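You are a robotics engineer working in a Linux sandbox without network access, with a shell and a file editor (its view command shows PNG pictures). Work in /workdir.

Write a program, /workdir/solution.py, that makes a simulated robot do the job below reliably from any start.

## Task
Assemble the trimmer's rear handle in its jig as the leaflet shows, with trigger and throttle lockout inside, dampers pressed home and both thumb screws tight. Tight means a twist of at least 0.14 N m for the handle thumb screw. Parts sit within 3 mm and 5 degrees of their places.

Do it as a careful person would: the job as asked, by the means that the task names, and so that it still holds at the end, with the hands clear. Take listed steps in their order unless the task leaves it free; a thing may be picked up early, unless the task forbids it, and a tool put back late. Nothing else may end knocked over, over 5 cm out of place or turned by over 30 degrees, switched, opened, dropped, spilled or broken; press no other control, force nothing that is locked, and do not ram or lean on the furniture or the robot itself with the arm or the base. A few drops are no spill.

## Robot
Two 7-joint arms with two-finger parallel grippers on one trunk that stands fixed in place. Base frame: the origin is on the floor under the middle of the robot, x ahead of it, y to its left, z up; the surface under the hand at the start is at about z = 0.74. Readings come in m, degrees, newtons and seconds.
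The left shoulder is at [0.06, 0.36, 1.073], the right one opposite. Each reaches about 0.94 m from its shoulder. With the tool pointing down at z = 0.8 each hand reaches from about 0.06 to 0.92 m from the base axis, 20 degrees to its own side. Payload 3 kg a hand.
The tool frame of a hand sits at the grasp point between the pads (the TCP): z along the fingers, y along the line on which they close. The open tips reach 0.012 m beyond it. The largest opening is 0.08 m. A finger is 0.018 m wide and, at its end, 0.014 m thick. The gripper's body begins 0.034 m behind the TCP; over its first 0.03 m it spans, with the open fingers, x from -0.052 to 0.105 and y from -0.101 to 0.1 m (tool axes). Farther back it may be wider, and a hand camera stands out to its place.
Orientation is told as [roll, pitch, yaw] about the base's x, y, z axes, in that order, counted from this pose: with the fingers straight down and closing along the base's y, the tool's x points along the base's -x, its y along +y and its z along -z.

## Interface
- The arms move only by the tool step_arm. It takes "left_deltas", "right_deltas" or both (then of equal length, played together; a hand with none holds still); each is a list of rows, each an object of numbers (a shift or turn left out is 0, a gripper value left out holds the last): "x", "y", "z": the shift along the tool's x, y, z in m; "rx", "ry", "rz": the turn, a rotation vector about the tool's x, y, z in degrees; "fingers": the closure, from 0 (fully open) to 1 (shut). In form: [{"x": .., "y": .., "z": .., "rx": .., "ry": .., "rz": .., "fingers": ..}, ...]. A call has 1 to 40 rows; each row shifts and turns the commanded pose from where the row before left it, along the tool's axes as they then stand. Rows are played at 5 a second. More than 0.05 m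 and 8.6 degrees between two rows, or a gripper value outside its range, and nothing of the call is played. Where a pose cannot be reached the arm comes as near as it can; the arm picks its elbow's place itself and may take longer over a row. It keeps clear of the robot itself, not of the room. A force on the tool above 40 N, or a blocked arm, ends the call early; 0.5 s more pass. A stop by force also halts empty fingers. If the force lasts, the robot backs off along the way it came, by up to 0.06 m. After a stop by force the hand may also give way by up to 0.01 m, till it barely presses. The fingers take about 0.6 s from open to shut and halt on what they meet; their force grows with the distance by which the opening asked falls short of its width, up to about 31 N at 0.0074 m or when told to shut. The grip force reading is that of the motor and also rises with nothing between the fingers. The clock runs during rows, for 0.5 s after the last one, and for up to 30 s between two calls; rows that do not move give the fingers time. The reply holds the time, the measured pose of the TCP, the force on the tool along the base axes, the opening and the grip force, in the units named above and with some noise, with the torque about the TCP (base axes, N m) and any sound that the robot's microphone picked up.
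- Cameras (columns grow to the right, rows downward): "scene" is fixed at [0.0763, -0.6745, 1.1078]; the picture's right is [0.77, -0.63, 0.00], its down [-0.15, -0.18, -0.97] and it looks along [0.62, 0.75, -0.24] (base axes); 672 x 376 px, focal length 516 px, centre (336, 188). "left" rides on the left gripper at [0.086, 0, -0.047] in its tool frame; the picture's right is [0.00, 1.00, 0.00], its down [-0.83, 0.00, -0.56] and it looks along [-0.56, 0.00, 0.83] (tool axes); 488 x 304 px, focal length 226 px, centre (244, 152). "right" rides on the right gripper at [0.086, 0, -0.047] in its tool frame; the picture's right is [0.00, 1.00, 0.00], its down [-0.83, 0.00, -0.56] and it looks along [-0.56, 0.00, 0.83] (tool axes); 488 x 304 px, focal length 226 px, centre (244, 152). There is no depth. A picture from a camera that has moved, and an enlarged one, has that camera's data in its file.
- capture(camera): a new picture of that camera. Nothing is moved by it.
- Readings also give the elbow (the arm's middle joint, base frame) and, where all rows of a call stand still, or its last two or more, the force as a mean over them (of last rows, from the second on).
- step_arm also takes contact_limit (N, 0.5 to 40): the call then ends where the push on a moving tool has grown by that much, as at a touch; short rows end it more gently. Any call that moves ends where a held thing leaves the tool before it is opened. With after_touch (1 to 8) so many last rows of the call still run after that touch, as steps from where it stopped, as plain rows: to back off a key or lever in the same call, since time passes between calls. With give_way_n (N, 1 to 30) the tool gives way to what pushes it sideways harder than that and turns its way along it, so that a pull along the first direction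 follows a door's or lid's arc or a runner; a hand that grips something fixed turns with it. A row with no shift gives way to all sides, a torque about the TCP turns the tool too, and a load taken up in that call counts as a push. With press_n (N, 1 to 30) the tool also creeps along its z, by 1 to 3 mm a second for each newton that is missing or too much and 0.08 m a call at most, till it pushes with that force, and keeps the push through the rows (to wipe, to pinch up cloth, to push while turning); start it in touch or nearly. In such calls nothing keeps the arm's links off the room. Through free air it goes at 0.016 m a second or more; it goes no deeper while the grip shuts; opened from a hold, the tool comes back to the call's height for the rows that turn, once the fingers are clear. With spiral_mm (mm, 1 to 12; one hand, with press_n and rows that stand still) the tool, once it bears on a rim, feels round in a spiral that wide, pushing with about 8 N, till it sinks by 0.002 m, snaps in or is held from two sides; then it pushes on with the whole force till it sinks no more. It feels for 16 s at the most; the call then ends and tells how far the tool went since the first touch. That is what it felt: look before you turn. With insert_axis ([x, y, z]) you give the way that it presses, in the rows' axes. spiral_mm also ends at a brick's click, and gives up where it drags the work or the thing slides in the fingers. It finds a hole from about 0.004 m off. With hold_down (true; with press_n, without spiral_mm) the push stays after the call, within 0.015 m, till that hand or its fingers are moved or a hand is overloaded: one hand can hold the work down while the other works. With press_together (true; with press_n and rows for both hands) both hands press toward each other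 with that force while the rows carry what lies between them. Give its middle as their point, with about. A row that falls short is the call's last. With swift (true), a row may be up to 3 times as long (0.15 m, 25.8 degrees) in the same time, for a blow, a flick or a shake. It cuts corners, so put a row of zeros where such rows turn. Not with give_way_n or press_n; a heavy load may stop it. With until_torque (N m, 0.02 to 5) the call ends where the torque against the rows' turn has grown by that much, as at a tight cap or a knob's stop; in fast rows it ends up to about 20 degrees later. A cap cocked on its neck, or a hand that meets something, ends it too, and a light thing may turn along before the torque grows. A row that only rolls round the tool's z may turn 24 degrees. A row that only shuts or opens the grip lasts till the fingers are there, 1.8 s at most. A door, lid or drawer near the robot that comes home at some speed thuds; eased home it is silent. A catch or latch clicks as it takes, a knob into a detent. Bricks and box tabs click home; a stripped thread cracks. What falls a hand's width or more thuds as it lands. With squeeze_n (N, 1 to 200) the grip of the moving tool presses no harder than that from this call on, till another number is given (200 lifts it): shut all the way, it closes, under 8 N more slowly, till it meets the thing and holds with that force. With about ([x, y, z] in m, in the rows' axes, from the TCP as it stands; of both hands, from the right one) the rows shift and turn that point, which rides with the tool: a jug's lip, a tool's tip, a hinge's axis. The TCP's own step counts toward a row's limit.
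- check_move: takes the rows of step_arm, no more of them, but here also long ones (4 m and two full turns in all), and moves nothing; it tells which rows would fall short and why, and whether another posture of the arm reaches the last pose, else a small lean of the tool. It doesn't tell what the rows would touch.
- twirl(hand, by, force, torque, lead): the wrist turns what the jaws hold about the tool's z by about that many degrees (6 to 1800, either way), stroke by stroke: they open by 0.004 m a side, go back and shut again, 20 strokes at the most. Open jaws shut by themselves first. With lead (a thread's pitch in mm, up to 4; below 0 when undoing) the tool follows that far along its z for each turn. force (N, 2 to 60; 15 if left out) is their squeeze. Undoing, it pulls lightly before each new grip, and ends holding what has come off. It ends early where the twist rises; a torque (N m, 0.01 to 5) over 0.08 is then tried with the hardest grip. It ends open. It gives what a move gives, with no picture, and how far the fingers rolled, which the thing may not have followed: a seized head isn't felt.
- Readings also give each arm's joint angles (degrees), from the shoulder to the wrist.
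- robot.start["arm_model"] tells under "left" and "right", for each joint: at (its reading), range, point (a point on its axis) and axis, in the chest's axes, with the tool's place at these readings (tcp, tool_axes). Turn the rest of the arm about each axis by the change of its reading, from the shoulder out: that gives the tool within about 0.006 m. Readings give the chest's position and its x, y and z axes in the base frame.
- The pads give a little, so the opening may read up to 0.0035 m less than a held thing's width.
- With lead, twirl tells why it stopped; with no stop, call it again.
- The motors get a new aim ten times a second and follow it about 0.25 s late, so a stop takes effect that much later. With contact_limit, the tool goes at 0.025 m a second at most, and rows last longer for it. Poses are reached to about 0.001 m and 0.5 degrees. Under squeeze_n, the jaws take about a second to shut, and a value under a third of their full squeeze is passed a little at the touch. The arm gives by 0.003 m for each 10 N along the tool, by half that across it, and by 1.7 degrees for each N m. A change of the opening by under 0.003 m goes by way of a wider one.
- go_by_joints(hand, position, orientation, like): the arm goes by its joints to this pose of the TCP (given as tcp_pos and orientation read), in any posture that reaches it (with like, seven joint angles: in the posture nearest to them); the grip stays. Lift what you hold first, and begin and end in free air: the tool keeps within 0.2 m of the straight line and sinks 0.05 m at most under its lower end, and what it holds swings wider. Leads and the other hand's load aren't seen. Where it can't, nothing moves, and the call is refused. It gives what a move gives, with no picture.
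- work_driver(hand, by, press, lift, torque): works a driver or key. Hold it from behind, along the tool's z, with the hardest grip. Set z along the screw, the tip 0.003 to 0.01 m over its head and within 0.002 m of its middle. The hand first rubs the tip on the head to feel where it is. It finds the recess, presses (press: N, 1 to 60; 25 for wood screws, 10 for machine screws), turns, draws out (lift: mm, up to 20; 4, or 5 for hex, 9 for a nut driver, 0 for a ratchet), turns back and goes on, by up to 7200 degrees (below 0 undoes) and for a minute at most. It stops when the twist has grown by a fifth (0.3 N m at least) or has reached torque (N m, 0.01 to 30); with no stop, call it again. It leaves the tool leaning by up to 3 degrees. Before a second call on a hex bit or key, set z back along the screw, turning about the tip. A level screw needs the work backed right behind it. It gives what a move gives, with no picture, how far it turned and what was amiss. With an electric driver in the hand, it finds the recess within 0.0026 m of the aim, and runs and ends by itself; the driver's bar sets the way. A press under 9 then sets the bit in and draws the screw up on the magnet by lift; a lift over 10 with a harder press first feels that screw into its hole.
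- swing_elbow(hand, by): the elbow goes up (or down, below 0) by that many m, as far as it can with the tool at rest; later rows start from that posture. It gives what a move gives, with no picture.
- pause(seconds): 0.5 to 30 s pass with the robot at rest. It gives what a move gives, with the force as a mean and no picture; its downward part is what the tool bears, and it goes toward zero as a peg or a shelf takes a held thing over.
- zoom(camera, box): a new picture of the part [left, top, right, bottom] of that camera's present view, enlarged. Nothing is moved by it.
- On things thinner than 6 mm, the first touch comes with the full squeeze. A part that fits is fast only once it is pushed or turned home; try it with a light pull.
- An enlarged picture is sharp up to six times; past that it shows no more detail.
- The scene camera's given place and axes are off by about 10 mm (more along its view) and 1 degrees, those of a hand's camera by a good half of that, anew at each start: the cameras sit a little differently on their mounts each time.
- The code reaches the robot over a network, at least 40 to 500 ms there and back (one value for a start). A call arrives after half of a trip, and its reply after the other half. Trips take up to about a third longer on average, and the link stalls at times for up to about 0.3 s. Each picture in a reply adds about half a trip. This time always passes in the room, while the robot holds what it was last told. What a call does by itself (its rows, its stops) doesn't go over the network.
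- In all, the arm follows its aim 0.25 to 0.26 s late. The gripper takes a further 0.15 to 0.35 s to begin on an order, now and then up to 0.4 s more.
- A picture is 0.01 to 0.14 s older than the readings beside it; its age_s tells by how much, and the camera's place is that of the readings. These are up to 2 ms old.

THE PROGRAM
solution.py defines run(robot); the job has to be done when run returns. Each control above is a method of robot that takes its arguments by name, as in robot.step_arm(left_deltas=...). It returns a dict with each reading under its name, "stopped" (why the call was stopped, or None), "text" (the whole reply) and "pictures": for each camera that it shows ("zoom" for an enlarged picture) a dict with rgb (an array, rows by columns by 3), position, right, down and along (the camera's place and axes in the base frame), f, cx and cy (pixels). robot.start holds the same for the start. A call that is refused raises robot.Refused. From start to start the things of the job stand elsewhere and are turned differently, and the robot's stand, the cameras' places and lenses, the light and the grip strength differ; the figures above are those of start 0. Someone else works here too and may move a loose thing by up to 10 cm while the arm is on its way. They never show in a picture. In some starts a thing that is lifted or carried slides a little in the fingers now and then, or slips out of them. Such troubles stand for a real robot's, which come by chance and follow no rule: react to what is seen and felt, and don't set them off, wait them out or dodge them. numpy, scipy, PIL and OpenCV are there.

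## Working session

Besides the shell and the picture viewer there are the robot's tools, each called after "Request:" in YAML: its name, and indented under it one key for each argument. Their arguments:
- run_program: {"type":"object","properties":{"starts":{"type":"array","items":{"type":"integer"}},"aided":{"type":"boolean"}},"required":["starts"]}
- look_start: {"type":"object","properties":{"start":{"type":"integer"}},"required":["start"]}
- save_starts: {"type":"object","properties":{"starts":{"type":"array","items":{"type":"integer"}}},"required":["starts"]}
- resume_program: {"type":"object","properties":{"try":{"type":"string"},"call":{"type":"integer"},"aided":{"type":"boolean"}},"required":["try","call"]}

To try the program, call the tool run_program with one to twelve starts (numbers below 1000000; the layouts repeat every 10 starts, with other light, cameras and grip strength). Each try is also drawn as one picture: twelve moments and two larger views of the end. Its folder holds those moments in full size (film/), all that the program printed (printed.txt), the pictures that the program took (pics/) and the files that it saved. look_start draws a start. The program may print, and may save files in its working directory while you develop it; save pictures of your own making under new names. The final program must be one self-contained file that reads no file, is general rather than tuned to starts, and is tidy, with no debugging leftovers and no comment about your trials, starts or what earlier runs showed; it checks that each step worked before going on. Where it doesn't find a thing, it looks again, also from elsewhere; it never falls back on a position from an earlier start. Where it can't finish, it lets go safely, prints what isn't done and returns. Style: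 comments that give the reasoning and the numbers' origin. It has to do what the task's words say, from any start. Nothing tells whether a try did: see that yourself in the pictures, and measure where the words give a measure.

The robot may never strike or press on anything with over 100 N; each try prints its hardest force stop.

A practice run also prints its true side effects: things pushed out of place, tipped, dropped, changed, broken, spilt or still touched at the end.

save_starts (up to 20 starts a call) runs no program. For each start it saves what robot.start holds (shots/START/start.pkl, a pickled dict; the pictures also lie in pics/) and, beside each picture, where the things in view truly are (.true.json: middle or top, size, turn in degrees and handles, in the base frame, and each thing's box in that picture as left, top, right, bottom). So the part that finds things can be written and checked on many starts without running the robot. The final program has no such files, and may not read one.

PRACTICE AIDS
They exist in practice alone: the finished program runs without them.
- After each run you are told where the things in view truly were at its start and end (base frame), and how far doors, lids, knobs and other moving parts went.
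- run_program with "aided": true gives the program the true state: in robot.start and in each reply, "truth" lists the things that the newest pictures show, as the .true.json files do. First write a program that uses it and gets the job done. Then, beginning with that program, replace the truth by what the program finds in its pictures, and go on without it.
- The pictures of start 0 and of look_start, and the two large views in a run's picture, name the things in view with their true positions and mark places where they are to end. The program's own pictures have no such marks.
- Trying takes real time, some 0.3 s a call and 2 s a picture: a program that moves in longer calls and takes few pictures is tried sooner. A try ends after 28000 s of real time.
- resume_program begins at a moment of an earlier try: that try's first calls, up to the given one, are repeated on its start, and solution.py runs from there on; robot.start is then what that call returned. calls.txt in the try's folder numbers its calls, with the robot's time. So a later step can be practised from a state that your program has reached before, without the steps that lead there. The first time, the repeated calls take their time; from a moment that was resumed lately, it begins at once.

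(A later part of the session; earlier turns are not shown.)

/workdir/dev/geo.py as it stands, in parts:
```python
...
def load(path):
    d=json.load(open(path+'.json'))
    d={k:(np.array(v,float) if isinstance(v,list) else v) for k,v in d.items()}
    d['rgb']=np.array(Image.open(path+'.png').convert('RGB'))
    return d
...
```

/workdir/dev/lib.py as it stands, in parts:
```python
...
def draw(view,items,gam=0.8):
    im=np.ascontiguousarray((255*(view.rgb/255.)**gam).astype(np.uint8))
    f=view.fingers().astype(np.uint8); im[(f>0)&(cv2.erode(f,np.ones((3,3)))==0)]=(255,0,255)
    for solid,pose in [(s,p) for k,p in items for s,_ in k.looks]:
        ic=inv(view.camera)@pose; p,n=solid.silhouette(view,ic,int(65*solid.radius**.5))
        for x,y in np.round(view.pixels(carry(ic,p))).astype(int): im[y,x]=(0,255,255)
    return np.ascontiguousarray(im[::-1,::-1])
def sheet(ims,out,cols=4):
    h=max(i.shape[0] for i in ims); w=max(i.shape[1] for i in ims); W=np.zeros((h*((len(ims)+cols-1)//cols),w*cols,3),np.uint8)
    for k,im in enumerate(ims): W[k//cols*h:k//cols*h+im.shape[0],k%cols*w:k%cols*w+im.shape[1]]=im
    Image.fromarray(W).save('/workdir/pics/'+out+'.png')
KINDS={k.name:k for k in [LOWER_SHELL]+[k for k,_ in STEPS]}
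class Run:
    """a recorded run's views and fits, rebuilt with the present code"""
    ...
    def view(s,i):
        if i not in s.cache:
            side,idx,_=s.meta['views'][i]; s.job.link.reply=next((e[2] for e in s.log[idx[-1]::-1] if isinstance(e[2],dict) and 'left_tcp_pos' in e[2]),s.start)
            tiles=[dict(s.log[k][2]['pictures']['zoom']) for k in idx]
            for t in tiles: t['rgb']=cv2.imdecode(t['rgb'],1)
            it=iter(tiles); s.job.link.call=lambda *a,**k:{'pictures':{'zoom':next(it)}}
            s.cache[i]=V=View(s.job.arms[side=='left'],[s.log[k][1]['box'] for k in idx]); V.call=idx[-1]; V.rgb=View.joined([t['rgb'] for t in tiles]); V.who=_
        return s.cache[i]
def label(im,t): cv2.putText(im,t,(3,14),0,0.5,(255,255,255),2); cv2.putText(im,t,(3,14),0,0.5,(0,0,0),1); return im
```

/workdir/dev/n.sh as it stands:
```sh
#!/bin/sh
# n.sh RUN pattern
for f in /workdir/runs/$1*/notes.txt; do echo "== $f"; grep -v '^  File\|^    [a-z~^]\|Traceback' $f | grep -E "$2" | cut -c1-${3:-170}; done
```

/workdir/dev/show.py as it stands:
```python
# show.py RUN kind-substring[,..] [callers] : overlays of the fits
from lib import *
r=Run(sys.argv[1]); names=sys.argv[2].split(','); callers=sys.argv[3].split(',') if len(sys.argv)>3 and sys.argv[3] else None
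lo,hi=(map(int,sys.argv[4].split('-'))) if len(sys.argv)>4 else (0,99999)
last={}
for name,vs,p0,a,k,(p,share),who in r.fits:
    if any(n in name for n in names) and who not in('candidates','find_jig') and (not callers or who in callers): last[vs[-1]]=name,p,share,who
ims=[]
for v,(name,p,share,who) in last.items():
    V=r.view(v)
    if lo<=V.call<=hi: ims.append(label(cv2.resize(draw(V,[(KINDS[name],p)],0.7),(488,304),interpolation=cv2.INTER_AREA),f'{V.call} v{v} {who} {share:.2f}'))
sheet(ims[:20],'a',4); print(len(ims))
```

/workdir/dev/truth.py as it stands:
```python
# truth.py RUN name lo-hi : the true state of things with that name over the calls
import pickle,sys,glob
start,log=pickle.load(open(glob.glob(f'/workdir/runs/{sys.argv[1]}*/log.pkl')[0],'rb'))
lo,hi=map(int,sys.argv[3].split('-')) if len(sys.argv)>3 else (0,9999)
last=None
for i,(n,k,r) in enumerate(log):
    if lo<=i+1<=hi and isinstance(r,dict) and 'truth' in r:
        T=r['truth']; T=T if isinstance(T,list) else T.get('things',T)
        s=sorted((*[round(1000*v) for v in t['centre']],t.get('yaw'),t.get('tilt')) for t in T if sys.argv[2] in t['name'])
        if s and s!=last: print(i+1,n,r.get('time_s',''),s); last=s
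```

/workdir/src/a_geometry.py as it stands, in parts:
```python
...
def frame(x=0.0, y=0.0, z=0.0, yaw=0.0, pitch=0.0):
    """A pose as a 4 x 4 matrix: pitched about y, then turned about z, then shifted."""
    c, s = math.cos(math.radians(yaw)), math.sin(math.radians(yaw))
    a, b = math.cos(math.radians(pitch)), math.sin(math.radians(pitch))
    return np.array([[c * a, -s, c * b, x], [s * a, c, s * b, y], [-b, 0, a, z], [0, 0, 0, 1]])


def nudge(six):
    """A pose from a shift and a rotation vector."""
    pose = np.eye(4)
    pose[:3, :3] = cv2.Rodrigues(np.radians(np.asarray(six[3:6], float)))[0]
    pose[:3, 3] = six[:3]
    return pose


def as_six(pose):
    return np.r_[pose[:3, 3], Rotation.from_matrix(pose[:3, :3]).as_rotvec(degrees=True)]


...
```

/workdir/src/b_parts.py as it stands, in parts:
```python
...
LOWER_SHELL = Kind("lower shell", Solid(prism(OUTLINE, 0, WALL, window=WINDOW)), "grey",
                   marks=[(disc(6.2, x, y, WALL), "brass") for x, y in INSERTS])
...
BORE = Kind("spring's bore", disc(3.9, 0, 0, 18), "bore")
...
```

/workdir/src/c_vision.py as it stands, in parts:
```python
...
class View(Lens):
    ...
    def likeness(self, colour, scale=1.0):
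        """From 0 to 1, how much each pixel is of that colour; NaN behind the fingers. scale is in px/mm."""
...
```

```bash
cd /workdir; cut -c1-200 runs/017_start2/notes.txt | head -60; dev/n.sh 017 "calibrated" 150
```

```text
 35 jig? 0.62 0.00 [888.44 69.92 751.64 -0 0 -77.37]
 35 jig? 0.55 1.00 [822.33 -200.27 748.55 0 0 -89.36]
 35 jig? 0.55 1.00 [820.49 -205.44 755.79 0 0 -89.86]
 35 jig? 0.63 0.51 [820.77 -206.6 755.37 0 0 -89.76]
 35 jig? 0.66 1.00 [821.29 -206.6 755.7 -0 -0 -89.8]
 48 calibrated right [-3.03 0.99 2.96 -0.1 -0.14 0.19] [819.02 -204.25 751.97 -0 -0 -90] 0.43
 48 TROUBLE the lower shell doesn't fit its pictures
 83 jig? 0.59 0.00 [887.9 70.86 751.16 -0 -0 -76.67]
 83 jig? 0.49 1.00 [820.39 -206.69 754.88 0 0 -89.83]
 83 jig? 0.75 0.51 [820.83 -207.98 754.82 0 0 -89.84]
 83 jig? 0.53 1.00 [821.37 -207.68 754.94 -0 -0 -89.83]
 95 calibrated right [-3.95 0.78 3.57 -0.17 0.16 0.25] [818.79 -204.05 751.82 -0 -0 -90.05] 0.47
 95 TROUBLE the lower shell doesn't fit its pictures
131 jig? 0.58 0.00 [887.7 70.85 750.72 0 0 -76.61]
131 jig? 0.49 0.00 [884.59 54.97 752.56 0 -0 -78.3]
131 jig? 0.76 0.70 [820.45 -207.45 754.21 0 -0 -89.92]
143 TROUBLE the right arm fell 15 mm and 6 degrees short
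== /workdir/runs/017_start1/notes.txt
 44 calibrated right [2.32 -0.68 -0.53 -1.05 0.17 0.51] [768.72 -4.5 751.29 0 0 -90.09] 0.75
 47 calibrated right [1.88 0.3 -1.99 -0.92 0.3 0.55] [768.5 -4.51 752.38 0 0 -90.08] 0.73
 61 calibrated left [2.36 -2.62 -8.4 -0.12 -0.01 0.14] [768.88 -4.38 750.71 0 0 -89.99] 0.84
 61 calibrated left [2.57 -2.06 -9.84 -0.15 -0.08 0.25] [768.72 -4.33 752.36 0 0 -90.12] 0.84
== /workdir/runs/017_start2/notes.txt
 48 calibrated right [-3.03 0.99 2.96 -0.1 -0.14 0.19] [819.02 -204.25 751.97 -0 -0 -90] 0.43
 95 calibrated right [-3.95 0.78 3.57 -0.17 0.16 0.25] [818.79 -204.05 751.82 -0 -0 -90.05] 0.47
== /workdir/runs/017_start3/notes.txt
 46 calibrated right [3.02 -3.43 5.16 0.47 -0.07 0.07] [769.07 -153.98 750.99 -0 -0 -90.03] 0.87
 49 calibrated right [3.23 -2.67 3.96 0.54 -0.11 0.14] [768.99 -154.02 752.28 -0 -0 -90.08] 0.88
 63 calibrated left [0.3 0.11 2.45 0.04 -0.36 0.1] [769.04 -153.98 750.71 -0 -0 -90.06] 0.80
 63 calibrated left [0.7 1.38 0.88 0.19 -0.52 0.19] [768.66 -153.64 752.26 -0 -0 -90.24] 0.77
== /workdir/runs/017_start5/notes.txt
 46 calibrated right [-6.19 6.63 2.24 0.3 -0.06 -0.1] [769.1 -4.17 751.09 0 -0 -90.04] 0.86
 49 calibrated right [-6.55 7.55 0.77 0.37 0.05 -0] [768.88 -4.18 752.36 0 -0 -90.04] 0.86
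 65 calibrated left [1.37 1.55 0.28 -0.2 -0.34 -0.02] [769.1 -4.16 751.53 0 -0 -89.96] 0.75
 65 calibrated left [1.44 1.91 -0.47 -0.19 -0.37 0.05] [769.02 -4.13 752.35 0 -0 -90.02] 0.75
== /workdir/runs/017_start6/notes.txt
 45 calibrated right [5.08 -1.9 2.68 -0.13 0.63 0.01] [769.17 -153.74 750.19 0 -0 -89.9] 0.86
 48 calibrated right [5.39 -1.45 0.82 -0.21 0.56 0.17] [768.94 -153.77 752.08 0 -0 -90.04] 0.84
 61 calibrated left [-2.37 0.76 -3.01 0.25 -0.24 0.01] [768.88 -153.83 752.04 0 -0 -90.21] 0.77
 61 calibrated left [-2.35 0.81 -3.07 0.26 -0.25 0.01] [768.87 -153.83 752.08 0 -0 -90.22] 0.77
== /workdir/runs/017_start7/notes.txt
 44 calibrated right [-1.04 4.22 -8.48 -0.34 0.46 -0.05] [768.9 -203.76 750.93 -0 -0 -90.04] 0.86
 47 calibrated right [-0.93 4.07 -9.97 -0.53 0.44 0.12] [768.75 -203.81 752.48 -0 -0 -90.17] 0.87
 60 calibrated left [-1.63 -1.68 -0.18 -0.54 -0.3 -0.67] [768.67 -203.82 750.74 -0 -0 -89.98] 0.83
 60 calibrated left [-1.02 -0.26 -2.21 -0.4 -0.52 -0.59] [768.01 -203.42 752.45 -0 -0 -90.18] 0.84
== /workdir/runs/017_start8/notes.txt
 44 calibrated right [-1.7 1.17 4.83 0.01 -0.55 0.1] [768.89 -104.46 751.27 0 -0 -90.03] 0.55
 90 calibrated right [-2.06 1.12 5.03 -0.04 -0.45 0.19] [768.81 -104.55 751.47 -0 -0 -90.08] 0.62
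 93 calibrated right [-1.93 1.46 4.14 -0.06 -0.49 0.23] [768.73 -104.56 752.39 -0 -0 -90.1] 0.61
106 calibrated left [-0.44 2.16 -9.19 0.28 0.06 -0.12] [769.16 -104.36 750.41 -0 -0 -89.85] 0.71
106 calibrated left [-0.23 3.09 -11.18 0.28 -0.04 0.13] [768.71 -104.15 752.36 -0 -0 -90.09] 0.69
== /workdir/runs/017_start9/notes.txt
 47 calibrated right [-0.33 -0.15 3.82 0.54 -0.12 -0.22] [768.78 -103.7 752.22 0 0 -90.04] 0.70
 50 calibrated right [-0.34 -0.1 3.85 0.56 -0.12 -0.22] [768.79 -103.7 752.2 0 0 -90.04] 0.71
 65 calibrated left [-2.11 -1.6 -1.14 -0.28 -0.22 0.06] [768.91 -103.66 751.42 0 0 -90.03] 0.82
 65 calibrated left [-1.91 -1.43 -1.91 -0.32 -0.29 0.17] [768.73 -103.58 752.19 0 0 -90.14] 0.81
```

```bash
cd /workdir/dev; python3 truth.py 017_start1 damper 60-135 | cut -c1-200; python3 show.py 017_start1 damper "" 60-112
```

```text
60 step_arm 83.1 [(587, -138, 749, -5.0, 0), (662, 107, 749, -43.0, 0)]
71 step_arm 113.9 [(586, -138, 750, -6.0, 0), (662, 107, 749, -43.0, 0)]
74 step_arm 117.1 [(587, -138, 774, -6.0, 0), (662, 107, 749, -43.0, 0)]
75 step_arm 120.9 [(662, 107, 749, -43.0, 0), (771, -87, 802, 8.0, 0)]
77 step_arm 122.4 [(662, 107, 749, -43.0, 0), (771, -86, 786, 8.0, 0)]
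78 step_arm 123.3 [(662, 107, 749, -43.0, 0), (771, -87, 785, 8.0, 0)]
79 step_arm 124.2 [(662, 107, 749, -43.0, 0), (771, -88, 786, 8.0, 0)]
80 step_arm 125.0 [(662, 107, 749, -43.0, 0), (770, -87, 787, 8.0, 0)]
81 step_arm 125.9 [(662, 107, 749, -43.0, 0), (771, -87, 786, 8.0, 0)]
82 step_arm 126.8 [(662, 107, 749, -43.0, 0), (770, -88, 786, 8.0, 0)]
83 step_arm 127.7 [(662, 107, 749, -43.0, 0), (770, -87, 787, 8.0, 0)]
85 step_arm 130.0 [(662, 107, 749, -43.0, 0), (771, -87, 780, 8.0, 0)]
86 step_arm 135.5 [(662, 107, 749, -43.0, 0), (773, -85, 766, 8.0, 0)]
106 step_arm 162.2 [(662, 107, 749, -43.0, 0), (772, -85, 790, 8.0, 0)]
107 step_arm 167.1 [(662, 107, 749, -43.0, 0), (773, -86, 799, -112.0, 3)]
109 step_arm 168.6 [(662, 107, 749, -43.0, 0), (771, -85, 783, -109.0, 6)]
110 step_arm 169.5 [(662, 107, 749, -43.0, 0), (772, -85, 783, -109.0, 6)]
111 step_arm 170.4 [(662, 107, 749, -43.0, 0), (771, -86, 783, -109.0, 7)]
112 step_arm 171.2 [(662, 107, 749, -43.0, 0), (772, -86, 783, -109.0, 7)]
114 step_arm 172.7 [(662, 107, 749, -43.0, 0), (772, -86, 785, -109.0, 7)]
116 step_arm 174.8 [(662, 107, 749, -43.0, 0), (772, -85, 781, -108.0, 7)]
117 step_arm 178.3 [(662, 107, 749, -43.0, 0), (774, -86, 774, -105.0, 10)]
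118 zoom  [(662, 107, 749, -43.0, 0), (774, -86, 773, -104.0, 8)]
119 step_arm 179.9 [(662, 107, 749, -43.0, 0), (773, -86, 782, -102.0, 4)]
120 step_arm 181.0 [(662, 107, 749, -43.0, 0), (771, -85, 785, -100.0, 4)]
122 step_arm 183.8 [(662, 107, 749, -43.0, 0), (772, -84, 774, -99.0, 1)]
123 step_arm 186.5 [(662, 107, 749, -43.0, 0), (773, -84, 774, -99.0, 0)]
125 step_arm 188.2 [(662, 107, 749, -43.0, 0), (772, -85, 776, -99.0, 1)]
126 step_arm 189.4 [(662, 107, 749, -43.0, 0), (773, -83, 784, -99.0, 1)]
127 step_arm 190.5 [(662, 107, 749, -43.0, 0), (772, -85, 785, -99.0, 1)]
129 step_arm 193.3 [(662, 107, 749, -43.0, 0), (772, -85, 774, -99.0, 1)]
130 step_arm 196.0 [(662, 107, 749, -43.0, 0), (774, -85, 774, -99.0, 0)]
132 step_arm 197.7 [(662, 107, 749, -43.0, 0), (771, -86, 775, -99.0, 1)]
133 step_arm 198.9 [(662, 107, 749, -43.0, 0), (774, -85, 785, -99.0, 0)]
134 step_arm 200.8 [(662, 107, 749, -43.0, 0), (774, -84, 809, -99.0, 0)]
135 step_arm 205.7 [(662, 107, 749, -43.0, 0), (774, -86, 797, 21.0, 3)]
12
```

View /workdir/pics/a.png

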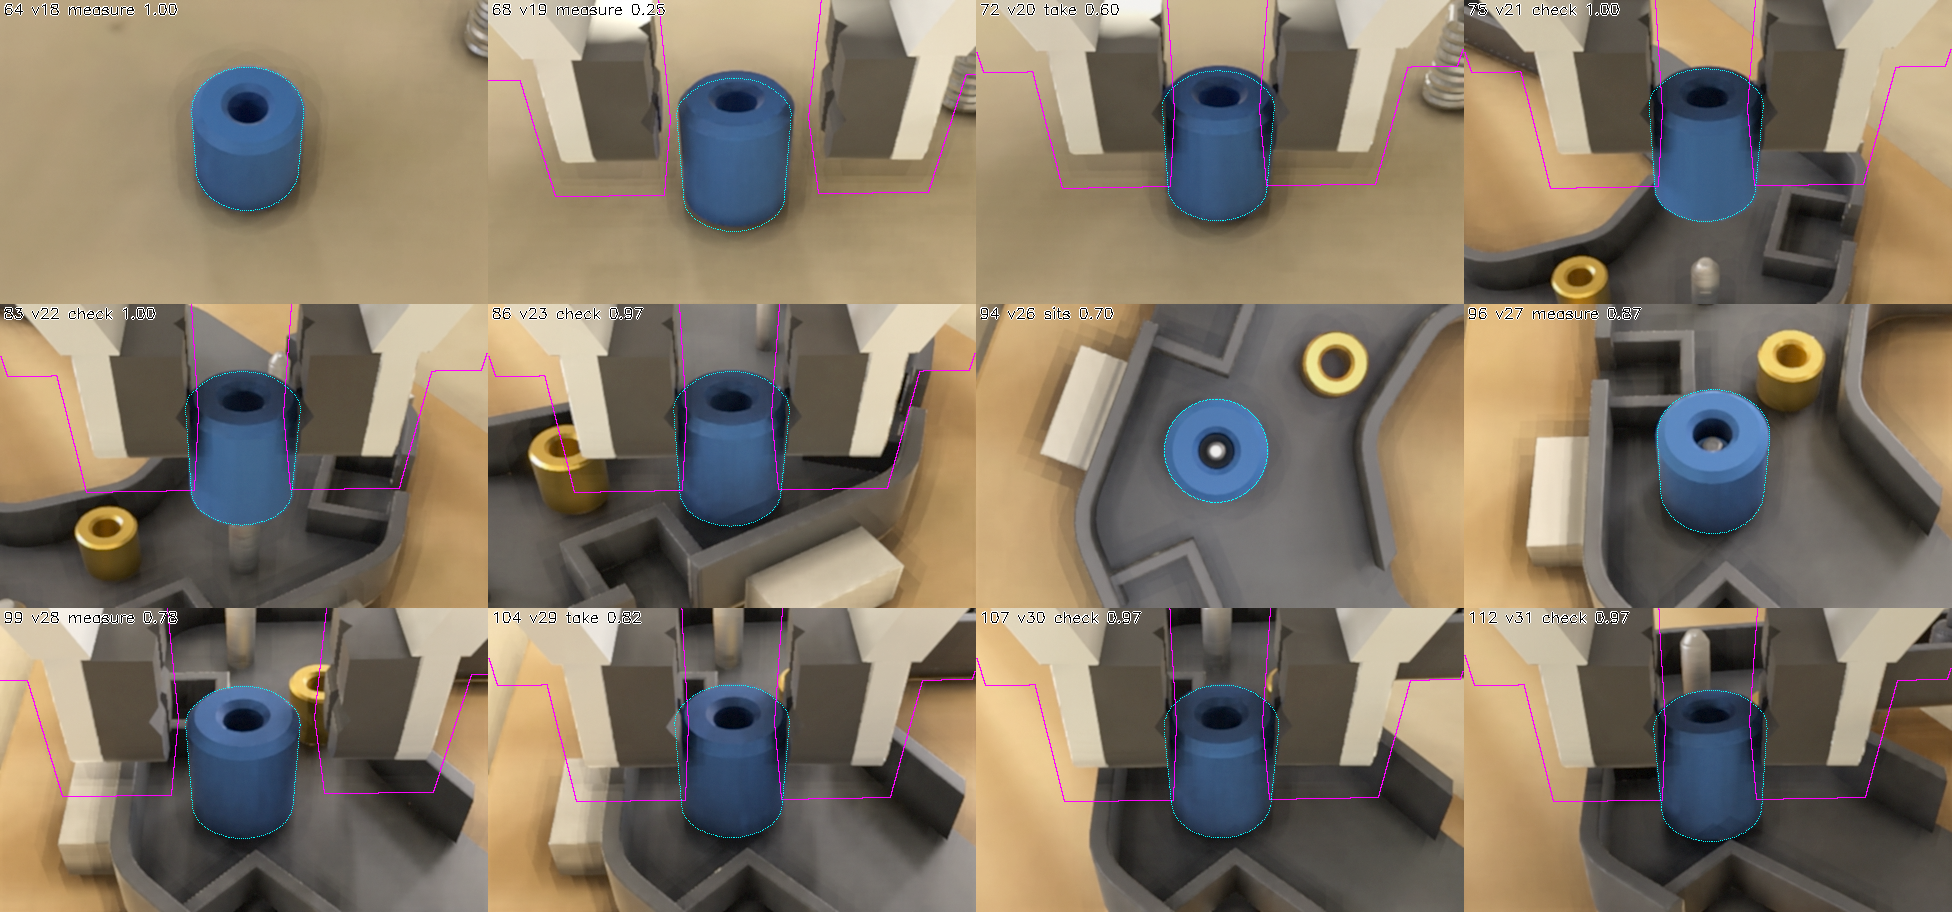

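```bash
cd /workdir/dev; cat > cal.py <<'E'
# cal.py RUN side : calibration overlays
from lib import *
r=Run(sys.argv[1]); side=sys.argv[2]
ids=[i for i,(s,idx,who) in enumerate(r.meta['views']) if who=='calibrate' and s==side][-6:]
jig=r.meta['jig']
if len(sys.argv)>3:
    v=[float(x) for x in sys.argv[3].split(',')]; jig=frame(*v[:4])
    r.job.arms[side=='left'].mount=nudge(v[4:])
ims=[]
for i in ids:
    V=r.view(i); im=draw(V,[(LOWER_SHELL,jig)]); ims.append(label(im,f'{i}'))
for i in ids:
    V=r.view(i); l=np.nan_to_num(V.likeness('grey'),nan=.5); ims.append(np.ascontiguousarray(np.dstack([(255*l).astype(np.uint8)]*3)[::-1,::-1]))
print(ims[0].shape)
sheet(ims,'a',3)
E
python3 cal.py 017_start1 right 768.5,-4.51,752.38,-90.08,1.88,0.3,-1.99,-0.92,0.3,0.55
```

```text
(304, 488, 3)
```

View /workdir/pics/a.png

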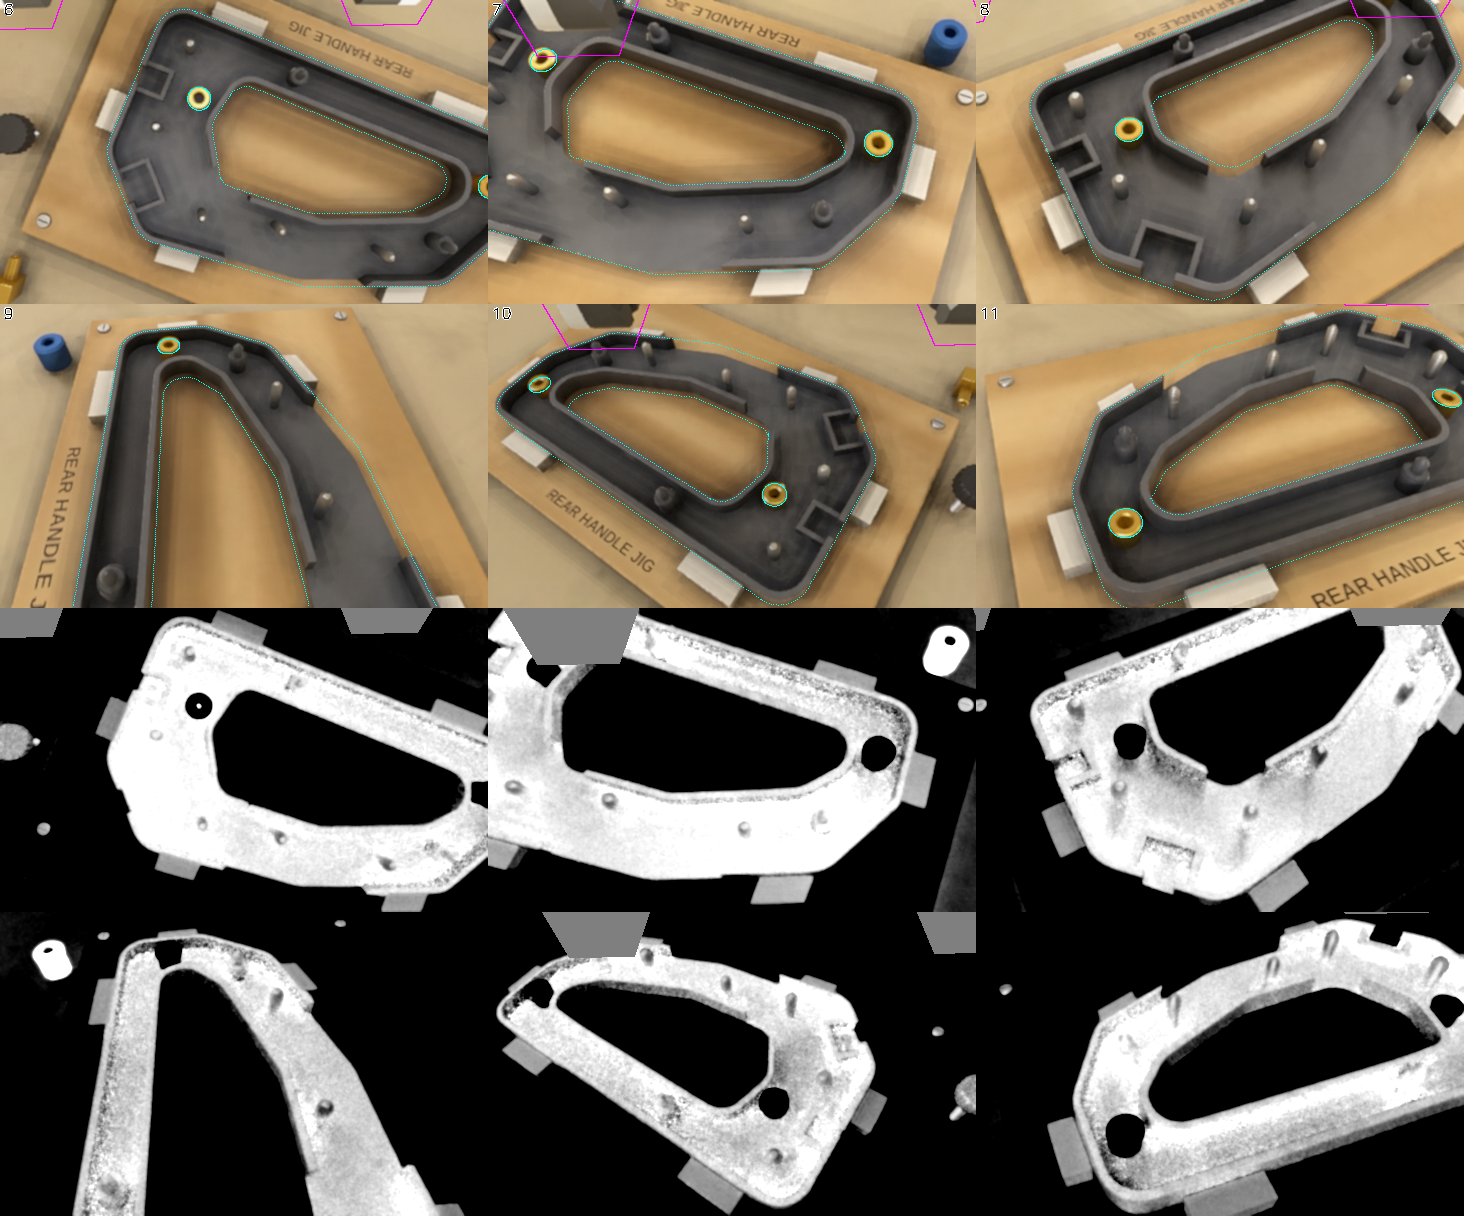

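```bash
cd /workdir/dev; cat > t20.py <<'E'
from lib import *
ims=[]
for run in '017_start1 017_start3 017_start5 017_start6 017_start7 017_start8 017_start9 016_start0'.split():
    r=Run(run)
    f=[f for f in r.fits if f[6]=='measure' and len(f[1])==2][0]
    V=r.view(f[1][-1]); im=draw(V,[(KINDS[f[0]],f[5][0])],0.7)
    print(run,V.f,V.boxes,V.opening,r.start['pictures'][V.arm.side]['f'],as_six(V.arm.mount).round(2),V.arm.offset.round(2))
    ims.append(label(im,run))
sheet(ims,'a',4)
E
python3 t20.py; ./n.sh 017 "in hand|measured .* 2 " 110 | awk '/==/{print;n=0;next} n<6{print;n++}'
```

```text
017_start1 603.5 [[151, 175, 334, 289]] 25.9 226.3 [ 1.88  0.3  -1.99 -0.92  0.3   0.55] [-0.05 -1.04  1.25]
017_start3 603.5 [[142, 190, 325, 304]] 25.8 226.3 [ 3.23 -2.67  3.96  0.54 -0.11  0.14] [-0.83 -1.04  1.56]
017_start5 603.5 [[167, 164, 350, 278]] 26.599999999999998 226.3 [-6.55  7.55  0.77  0.37  0.05 -0.  ] [0.67 1.42 1.65]
017_start6 603.5 [[136, 183, 319, 297]] 26.3 226.3 [ 5.39 -1.45  0.82 -0.21  0.56  0.17] [0.96 0.39 1.35]
017_start7 603.5 [[153, 159, 336, 273]] 25.8 226.3 [-0.93  4.07 -9.97 -0.53  0.44  0.12] [0.25 1.54 1.8 ]
017_start8 603.5 [[158, 176, 341, 290]] 25.8 226.3 [-1.93  1.46  4.14 -0.06 -0.49  0.23] [-0.97 -0.48  1.16]
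017_start9 603.5 [[156, 188, 339, 302]] 26.599999999999998 226.3 [-0.34 -0.1   3.85  0.56 -0.12 -0.22] [-1.32  0.4   1.31]
016_start0 603.5 [[141, 179, 324, 293]] 26.3 226.3 [ 2.93  0.27  0.72  0.06  0.88 -0.14] [ 0.96 -1.03  1.8 ]
== /workdir/runs/017_start1/notes.txt
 69   measured damper 2 [587.43 -137.27 740.43 0 0 0.87] change [-0.01 -0.03 0.05] 0.25
 73   in hand [-1.56 -1.44 0.8 -0.03 0.01 -0.23] 0.60
100   measured damper 2 [773.63 -85.28 758.81 -1.06 -2.45 14.91] change [-0.1 -0.09 -0.24] 0.78
105   in hand [0.09 -0 -0.23 -0.29 -0 -0.15] 0.82
146   measured damper 2 [770.65 -82.24 758.97 -1.05 -2.46 14.91] change [-0.11 -0.02 0.11] 0.41
149   in hand [0.58 -0.54 0.97 0.16 -0.03 -0.05] 0.64
== /workdir/runs/017_start2/notes.txt
== /workdir/runs/017_start3/notes.txt
 70   measured damper 2 [762.27 -305.18 740.7 -0 -0 -0.28] change [-0.07 -0.1 0.4] 0.80
 74   in hand [-0.8 -1.58 0.31 -0.3 0.08 0.28] 1.00
 97   measured damper 2 [611.56 -487 740.27 -0 -0 0.15] change [0.01 0.01 0.02] 0.24
100   in hand [1.39 -0.92 0.16 0.09 -0.04 0.4] 0.96
123   measured cable guide 2 [616.69 -314.89 740.39 -0 0 -12.97] change [0.07 -0.08 0.06] 0.42
127   in hand [-0.17 -0.95 0.16 -0.04 -0.13 -1.1] 1.00
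== /workdir/runs/017_start5/notes.txt
 73   measured damper 2 [792.01 -193.87 740.51 0 0 0.45] change [-0.04 -0.04 0.15] 0.46
 77   in hand [-1.12 -0.28 -0.54 0.35 -0.01 -0.16] 1.00
104   measured damper 2 [913.83 -289.1 740.43 -0 0 -0.6] change [-0.19 0.1 0.1] 0.92
109   in hand [0.96 -0.34 -0.4 -0 0.05 -0.14] 0.97
134   measured damper 2 [726.35 -83.79 761.32 5 -1.77 -75.63] change [-0.03 0.04 -0.1] 0.24
140   in hand [0.76 -1.08 -0.69 -0.34 -0.18 0.3] 0.43
== /workdir/runs/017_start6/notes.txt
 67   measured damper 2 [627.73 -265.55 740.24 0 0 -0.53] change [-0.11 -0.01 0.17] 0.40
 71   in hand [-1.16 -0.68 -0.96 0.32 -0.21 -0.04] 1.00
 94   measured damper 2 [696.86 -249.76 752.85 -0 -0 -133.45] change [0.03 -0.1 0.08] 0.69
 97   in hand [1.34 0.33 0.35 0.37 0.07 -0.34] 0.94
141   measured damper 2 [664.09 -437.02 740.31 -0 0 -173.67] change [-0.16 0 0.24] 0.42
144   in hand [1.07 0.44 -0.52 0.06 -0.02 0] 1.00
== /workdir/runs/017_start7/notes.txt
 67   measured damper 2 [627.39 -183.22 740.7 0 0 0.17] change [-0.07 -0.09 0.25] 0.81
 71   in hand [-1.14 -0.41 -0.05 0.24 0.2 -0.01] 1.00
 91   measured damper 2 [660.56 -544.25 740.5 -0 0 -0.35] change [0.02 0.02 0.04] 0.77
 94   in hand [0.68 -0.52 -0.83 0.06 0.11 -0.07] 1.00
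122   measured cable guide 2 [600.65 -435.47 740.37 -0 0 66.55] change [0.01 0.07 -0.11] 0.97
125   in hand [-0.12 -0.05 -0.31 0.35 0.13 0.14] 1.00
== /workdir/runs/017_start8/notes.txt
113   measured damper 2 [771.43 -297.71 740.53 0 0 -0.37] change [-0.08 -0.07 0.16] 0.36
118   in hand [-1.92 -0.56 0.4 -0.24 0 -0] 1.00
142   measured damper 2 [607.74 -203.96 740.79 -0 -0 -0.49] change [0.2 -0.01 0.41] 0.59
145   in hand [-0.44 -0.02 0.73 -0.06 0.1 -0.04] 0.95
167   measured cable guide 2 [686.66 -251.62 740.53 -0 0 155.82] change [0.09 0.36 0.12] 0.68
173   in hand [-0 0.61 0.92 0.34 0.02 0.22] 1.00
== /workdir/runs/017_start9/notes.txt
 72   measured damper 2 [642.47 -129.14 740.28 0 0 -0.03] change [-0.01 -0.07 0.09] 0.30
 76   in hand [-0.98 -1.17 -0 0.11 0.22 -0.02] 1.00
 98   measured damper 2 [640.32 -359.82 740.34 -0 0 -0.16] change [0.08 -0.04 0.18] 0.33
101   in hand [0.88 -0.13 -1.01 0.06 0.24 -0.07] 0.99
127   measured cable guide 2 [568.05 -286.46 740.33 0 -0 86.05] change [0.06 -0.11 0.09] 0.43
131   in hand [0.11 -0.17 -0.21 0.01 0.1 0.01] 1.00
```

View /workdir/pics/a.png

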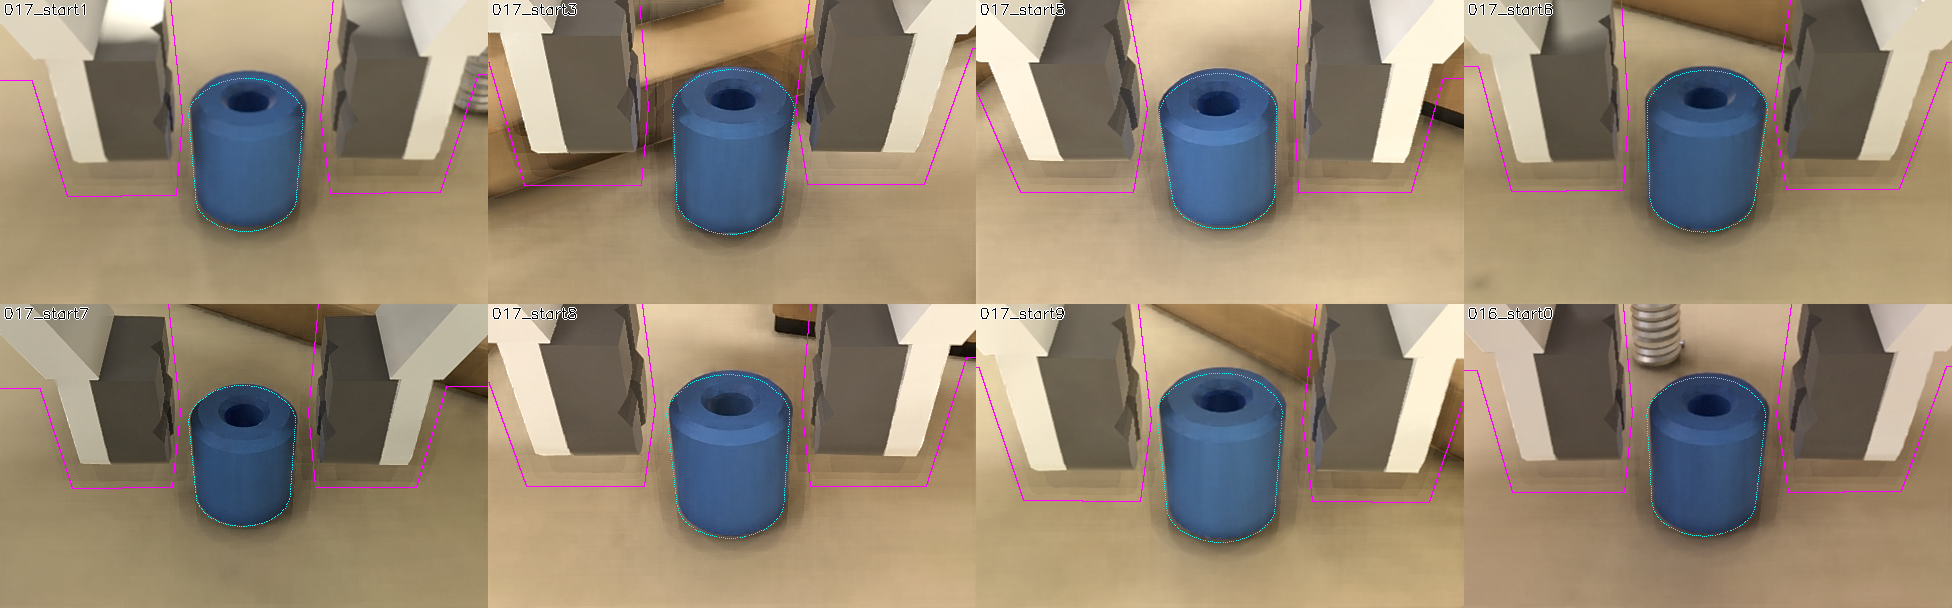

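```bash
cd /workdir/dev; for s in 3 5 7 8 9; do echo "== $s"; awk '/sits stop switch/{p=1} p' ../runs/017_start$s/notes.txt | grep -v "^  File\|^    [a-z~^]" | head -24 | cut -c1-190; done
```

```text
== 3
223   sits stop switch [0.71 0.04 0.89] 1.97 [1.57 0.85 0.83] time 307.90
227 TROUBLE the return spring isn't where it was
237 return spring [(1.02, 883, -136, 0), (0.53, 1005, -277, 0)]
237   stray [812.5 -177.5 769.28] 1.00
237   stray [787.5 -212.5 761.28] 1.00
237   stray [797.5 -120 761.28] 1.00
243   recognise return spring [(0.49, 5), (0.5, 5), (0.49, 5), (0.49, 5), (0.49, 5), (0.44, 5), (0.49, 5), (0.49, 5)]
243   located return spring 0.50 [882.97 -136.51 749.47] lean 5.14 yaw -2.33
247   spring [883.09 -135.68 740.28 0 -0 -111.7] 0.65 [-110.7, -110.7]
247 plan return spring right direct cost 9.65 pitch 24.00 24.00 yaw -60.00 grip [2.03 -3.51 24.7] stretch 702.21 615.73
249   measured return spring 1 [883.3 -136.07 740.29 0 -0 -111.7] change [0.21 -0.39 0.01] 0.67
249 plan return spring right direct cost 8.93 pitch 24.00 24.00 yaw -60.00 grip [2.03 -3.51 24.7] stretch 702.30 615.73
252     lower [0.69 0.04 0.29] [0.0, -0.8, 0.3] None None
253   measured return spring 2 [883.31 -136.03 740.4 0 -0 -111.7] change [0.01 0.04 0.1] 0.25
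255   shut 8.80 28.60 [0.0, -0.5, 0.5]
256   in hand [0.68 -0.87 -0.18 -0.12 -0.73 -0.06] 0.54
259   hold [0 0] 0.80 0.80 fit [2.88 0.3 0.84 -0.36 -11.08 -0.19] 0.60 8.80
261   hold [0 0] 0.69 0.69 fit [0.32 0.1 -0.5 -0.75 -3.11 -0.32] 0.65 8.80
261   aligned [0.12 -0.3 -0.27] 0.28
262     lower [-0.24 -0.1 -2.18] [-1.3, 0.1, 3.9] None None
263   hold [0 0] 0.62 0.62 fit [0.85 0.14 -0.73 -0.56 -4.15 -0.26] 0.44 8.80
263   gap 0.18 [-0.24 -0.1 -0.18]
270   shell [769.6 -154.19 752.28 0 0 -90.09] 0.87 change [-0.56 0.22 -0 -0 0 -0.19]
275 TROUBLE the return spring isn't where it was
== 5
224   sits stop switch [0 -0.25 0.09] 0.69 [-0.04 -0.64 -0.27] time 311.30
229   spring [883.68 61.89 740.29 -0 0 140.5] 0.94 [140.0, 140.0]
229 TROUBLE there is no way to take the return spring
233   spring [883.81 61.78 740.22 0 0 140] 0.93 [140.0, 140.0]
233 TROUBLE there is no way to take the return spring
237   spring [883.66 61.82 740.15 0 0 140.5] 0.92 [140.5, 140.0]
237 TROUBLE there is no way to take the return spring
241   spring [883.69 61.72 740.1 0 0 140.5] 0.93 [141.0, 140.0]
241 TROUBLE there is no way to take the return spring
245   spring [883.78 61.91 740.05 0 0 139.5] 0.93 [140.0, 140.0]
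245 TROUBLE there is no way to take the return spring
249 TROUBLE the return spring isn't where it was
259 return spring [(0.89, 884, 62, 0), (0.48, 881, 86, 0), (0.46, 972, -41, 0), (0.45, 992, -10, 0)]
259   stray [780 62.5 761.36] 1.00
259   stray [807.5 20 761.36] 1.00
259   stray [762.5 85 765.36] 1.00
265   recognise return spring [(0.58, 6), (0.59, 6), (0.58, 6), (0.59, 6), (0.58, 6), (0.59, 6), (0.58, 6), (0.59, 6), (0.31, 81)]
265   located return spring 0.59 [883.58 62.73 749.55] lean 5.63 yaw 118.34
269   spring [883.72 61.71 740.31 0 0 137.24] 0.55 [140.7, 140.2]
269 TROUBLE there is no way to take the return spring
273   spring [883.76 61.69 740.27 0 0 135.74] 0.52 [139.7, 139.7]
273 plan return spring left via [590.  10.] cost 19.93 pitch 36.00 36.00 yaw 45.00 grip [2.8 2.8 16.98] stretch 712.36 483.83
275   measured return spring 1 [883.82 62.05 740.26 -0 -0 135.74] change [0.06 0.37 -0.01] 0.61
275 plan return spring left via [590.  10.] cost 19.25 pitch 36.00 36.00 yaw 45.00 grip [2.8 2.8 16.98] stretch 712.28 483.83
== 7
167   sits stop switch [0.1 -0.32 -0.4] 1.24 [1.23 -0.03 -0.05] time 248.60
171 TROUBLE the return spring isn't where it was
181 return spring [(0.95, 904, -338, 0)]
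181   stray [795 -157.5 761.48] 0.99
181   stray [805 -277.5 804.12] 0.99
181   stray [777.5 -137.5 769.48] 0.99
187   recognise return spring [(0.58, 3), (0.59, 4), (0.58, 3), (0.58, 3), (0.59, 3), (0.6, 8), (0.58, 3), (0.58, 5), (0.57, 2)]
187   located return spring 0.60 [903.22 -338.22 749.01] lean 7.54 yaw 37.34
187 plan return spring right via [ 589. -240.] cost 5.67 pitch -24.00 -24.00 yaw -44.75 grip [-2.62 1.58 16.85] stretch 697.21 438.68
189   measured return spring 1 [901.21 -337.56 739.93 -0.57 7.52 8.62] change [-1.04 1.34 -0.06] 0.53
189 plan return spring right via [ 589. -239.] cost 4.80 pitch -24.00 -24.00 yaw -14.88 grip [-3.19 0.58 16.77] stretch 695.77 438.68
191     lower [-0.04 -0.34 0.48] [0.7, -0.3, 0.0] None None
192   measured return spring 2 [901.44 -337.49 739.72 -0.27 7.53 4.1] change [0.23 0.07 -0.22] 0.30
197   shut 10.00 26.20 [-0.3, -0.4, -0.4]
198   in hand [0.42 1.5 0.43 0.15 -0.18 -0.05] 0.12
201   hold [0 0] 0.54 0.54 fit [-0.23 0.64 -1.44 2.94 -6.41 -1.63] 0.75 10.00
203     lower [-0.47 0.44 -5.13] [1.0, 0.5, 0.3] stopped in row 8 (right hand): the force None
217 return spring [(1.02, 592, -241, 0), (0.48, 502, -466, 0), (0.48, 483, -495, 0)]
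217   stray [720 -260 761.48] 1.00
217   stray [697.5 -260 793.48] 1.00
217   stray [720 -237.5 761.48] 1.00
223   recognise return spring [(0.51, 2), (0.51, 2), (0.52, 2), (0.52, 2), (0.51, 2), (0.52, 2), (0.52, 2), (0.52, 2)]
223   located return spring 0.52 [592.25 -241.13 748.32] lean 1.90 yaw 0.11
227 TROUBLE the return spring isn't where it was
== 8
263   sits stop switch [0.03 0.07 0.58] 1.26 [1.15 0.5 0.14] time 414.20
268   spring [886.98 83.73 740.32 -0 0 -92.5] 0.77 [-92.5, -92.0]
268 plan return spring left via [590. -80.] cost 15.40 pitch 36.00 36.00 yaw -105.00 grip [-1.02 -3.82 16.98] stretch 704.08 535.92
270   measured return spring 1 [886.9 84.08 740.31 0 -0 -92.5] change [-0.08 0.34 -0] 0.79
270 plan return spring left via [590. -80.] cost 14.65 pitch 36.00 36.00 yaw -105.00 grip [-1.02 -3.82 16.98] stretch 703.91 535.92
272     lower [0.53 0.57 0.89] [-0.2, -0.4, 0.6] None None
273   measured return spring 2 [886.93 84.12 740.39 0 -0 -92.5] change [0.02 0.04 0.08] 0.51
276   shut 9.10 41.70 [-0.1, 0.5, 0.0]
277   in hand [-0.07 -0.55 0.34 0.05 -0.2 0.38] 0.74
280   hold [0 0] 0.69 0.69 fit [0.55 0.05 -0.41 -0.76 -2.71 -0.55] 0.91 9.10
282     lower [0.11 -0.06 -5.81] [-0.2, 0.1, -1.3] stopped in row 6 (left hand): the force  None
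291 TROUBLE the return spring isn't where it was
301 return spring [(0.82, 591, -81, 0)]
301   stray [710 -152.5 780.39] 1.00
301   stray [780 -155 774.39] 1.00
301   stray [715 -42.5 769.39] 1.00
307   recognise return spring [(0.5, 4), (0.5, 4), (0.5, 4), (0.47, 4), (0.48, 4), (0.5, 4), (0.51, 4), (0.5, 4), (0.32, 21)]
307   located return spring 0.51 [590.37 -81.72 750.08] lean 3.73 yaw -128.42
311 TROUBLE the return spring isn't where it was
321 return spring [(0.81, 590, -81, 0)]
321   stray [710 -152.5 780.39] 1.00
321   stray [772.5 -155 779.39] 1.00
321   stray [715 -42.5 769.39] 1.00
327   recognise return spring [(0.46, 5), (0.46, 5), (0.49, 5), (0.47, 4), (0.48, 5), (0.47, 4), (0.47, 4), (0.49, 5), (0.32, 28)]
== 9
196   sits stop switch [0.37 0.09 0.47] 2.24 [1.92 0.68 -0.93] time 269.80
201 TROUBLE the return spring isn't where it was
211 return spring [(0.86, 686, 97, 0), (0.6, 536, 127, 0), (0.56, 531, 111, 0), (0.48, 462, 154, 0)]
211   stray [717.5 -22.5 765.2] 1.00
211   stray [765 -17.5 765.2] 1.00
211   stray [712.5 0 790.2] 1.00
217   recognise return spring [(0.48, 1), (0.48, 1), (0.48, 1), (0.49, 1), (0.49, 1), (0.49, 1), (0.26, 44), (0.45, 9), (0.48, 1)]
217   located return spring 0.49 [686.55 97.4 748.39] lean 1.09 yaw -174.96
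221 TROUBLE the return spring isn't where it was
231 return spring [(0.89, 686, 97, 0), (0.64, 532, 108, 0), (0.52, 537, 120, 0), (0.47, 465, 154, 0)]
231   stray [767.5 -20 765.2] 1.00
231   stray [717.5 -22.5 765.2] 1.00
231   stray [757.5 0 780.2] 1.00
237   recognise return spring [(0.49, 1), (0.49, 1), (0.46, 1), (0.47, 1), (0.47, 1), (0.47, 1), (0.5, 1), (0.27, 49), (0.24, 45)]
237   located return spring 0.50 [686.55 97.49 749.18] lean 0.98 yaw -115.43
241 TROUBLE the return spring isn't where it was
251 return spring [(0.9, 687, 98, 0), (0.62, 532, 109, 0), (0.51, 537, 122, 0), (0.47, 468, 157, 0)]
251   stray [767.5 -20 765.2] 1.00
251   stray [717.5 -22.5 765.2] 1.00
251   stray [715 0 786.2] 1.00
257   recognise return spring [(0.5, 1), (0.5, 1), (0.49, 1), (0.5, 1), (0.5, 1), (0.5, 1), (0.49, 1), (0.51, 5), (0.24, 44)]
257   located return spring 0.51 [686.27 98.11 749.12] lean 4.52 yaw -58.84
261   spring [686.23 97.08 740.15 0 0 -142.75] 0.60 [-139.7, -139.7]
261 plan return spring right direct cost 2.34 pitch 6.00 6.00 yaw -75.00 grip [0.25 -0.92 24.01] stretch 689.43 676.79
```

```bash
cd /workdir/dev; cat > t21.py <<'E'
from lib import *
ims=[]
for run in '017_start3 017_start5 017_start6 017_start7 017_start8 017_start9'.split():
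    r=Run(run)
    f=[f for f in r.fits if f[6]=='measure_spring' and len(f[1])==2]
    f=min(f[:3],key=lambda f:f[5][1])
    for v in f[1]:
        V=r.view(v); im=draw(V,[(BORE,f[5][0])],0.8); l=np.nan_to_num(V.likeness('bore'),nan=.5)
        print(run,V.f,V.boxes,round(f[5][1],2),as_six(f[5][0]).round(1),as_six(f[2]).round(1))
        ims+= [label(im[:,92:-92].copy(),run), np.dstack([(255*l).astype(np.uint8)]*3)[::-1,::-1][:,92:-92]]
sheet(ims,'a',8)
E
python3 t21.py; python3 - <<'E'
import pickle,glob
start,log=pickle.load(open(glob.glob('/workdir/runs/017_start9/log.pkl')[0],'rb'))
T=start['truth']; print(T[3] if isinstance(T,list) else T)
E
```

```text
017_start3 905.3 [[179, 116, 301, 192]] 0.37 [ 798.9 -154.5  756.3    0.     0.   -89.9] [ 798.4 -154.7  756.3    0.     0.   -89.9]
017_start3 905.3 [[179, 120, 301, 196]] 0.37 [ 798.9 -154.5  756.3    0.     0.   -89.9] [ 798.4 -154.7  756.3    0.     0.   -89.9]
017_start5 1810.5 [[215, 129, 276, 167]] 0.92 [883.7  61.8 740.2   0.    0.  140. ] [883.8  61.8 740.2   0.    0.  140. ]
017_start5 1810.5 [[212, 128, 273, 166]] 0.92 [883.7  61.8 740.2   0.    0.  140. ] [883.8  61.8 740.2   0.    0.  140. ]
017_start6 905.3 [[172, 115, 294, 191]] 0.22 [ 798.3 -153.2  755.9    0.     0.   -83.9] [ 798.2 -153.4  756.     0.     0.   -83.9]
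017_start6 905.3 [[174, 114, 296, 190]] 0.22 [ 798.3 -153.2  755.9    0.     0.   -83.9] [ 798.2 -153.4  756.     0.     0.   -83.9]
017_start7 1810.5 [[213, 127, 274, 165]] 0.34 [ 591.6 -240.8  740.4    0.     0.   137.7] [ 592.2 -241.1  740.5   -0.     0.   137.7]
017_start7 1810.5 [[211, 126, 272, 164]] 0.34 [ 591.6 -240.8  740.4    0.     0.   137.7] [ 592.2 -241.1  740.5   -0.     0.   137.7]
017_start8 1810.5 [[218, 130, 279, 168]] 0.2 [589.8 -81.2 740.3   0.    0.  110.9] [590.4 -81.7 740.4   0.   -0.  110.9]
017_start8 1810.5 [[218, 130, 279, 168]] 0.2 [589.8 -81.2 740.3   0.    0.  110.9] [590.4 -81.7 740.4   0.   -0.  110.9]
017_start9 1810.5 [[218, 134, 279, 172]] 0.34 [685.9  97.2 740.1   0.    0.   -0. ] [684.4  97.3 740.2   0.    0.    0. ]
017_start9 1810.5 [[218, 132, 279, 170]] 0.34 [685.9  97.2 740.1   0.    0.   -0. ] [684.4  97.3 740.2   0.    0.    0. ]
{'name': 'return spring', 'centre': [0.687, 0.097, 0.749], 'size': [0.011, 0.011, 0.018], 'yaw': -144.0, 'tilt': 0, 'foot_top_z': [0.74, 0.758]}
```

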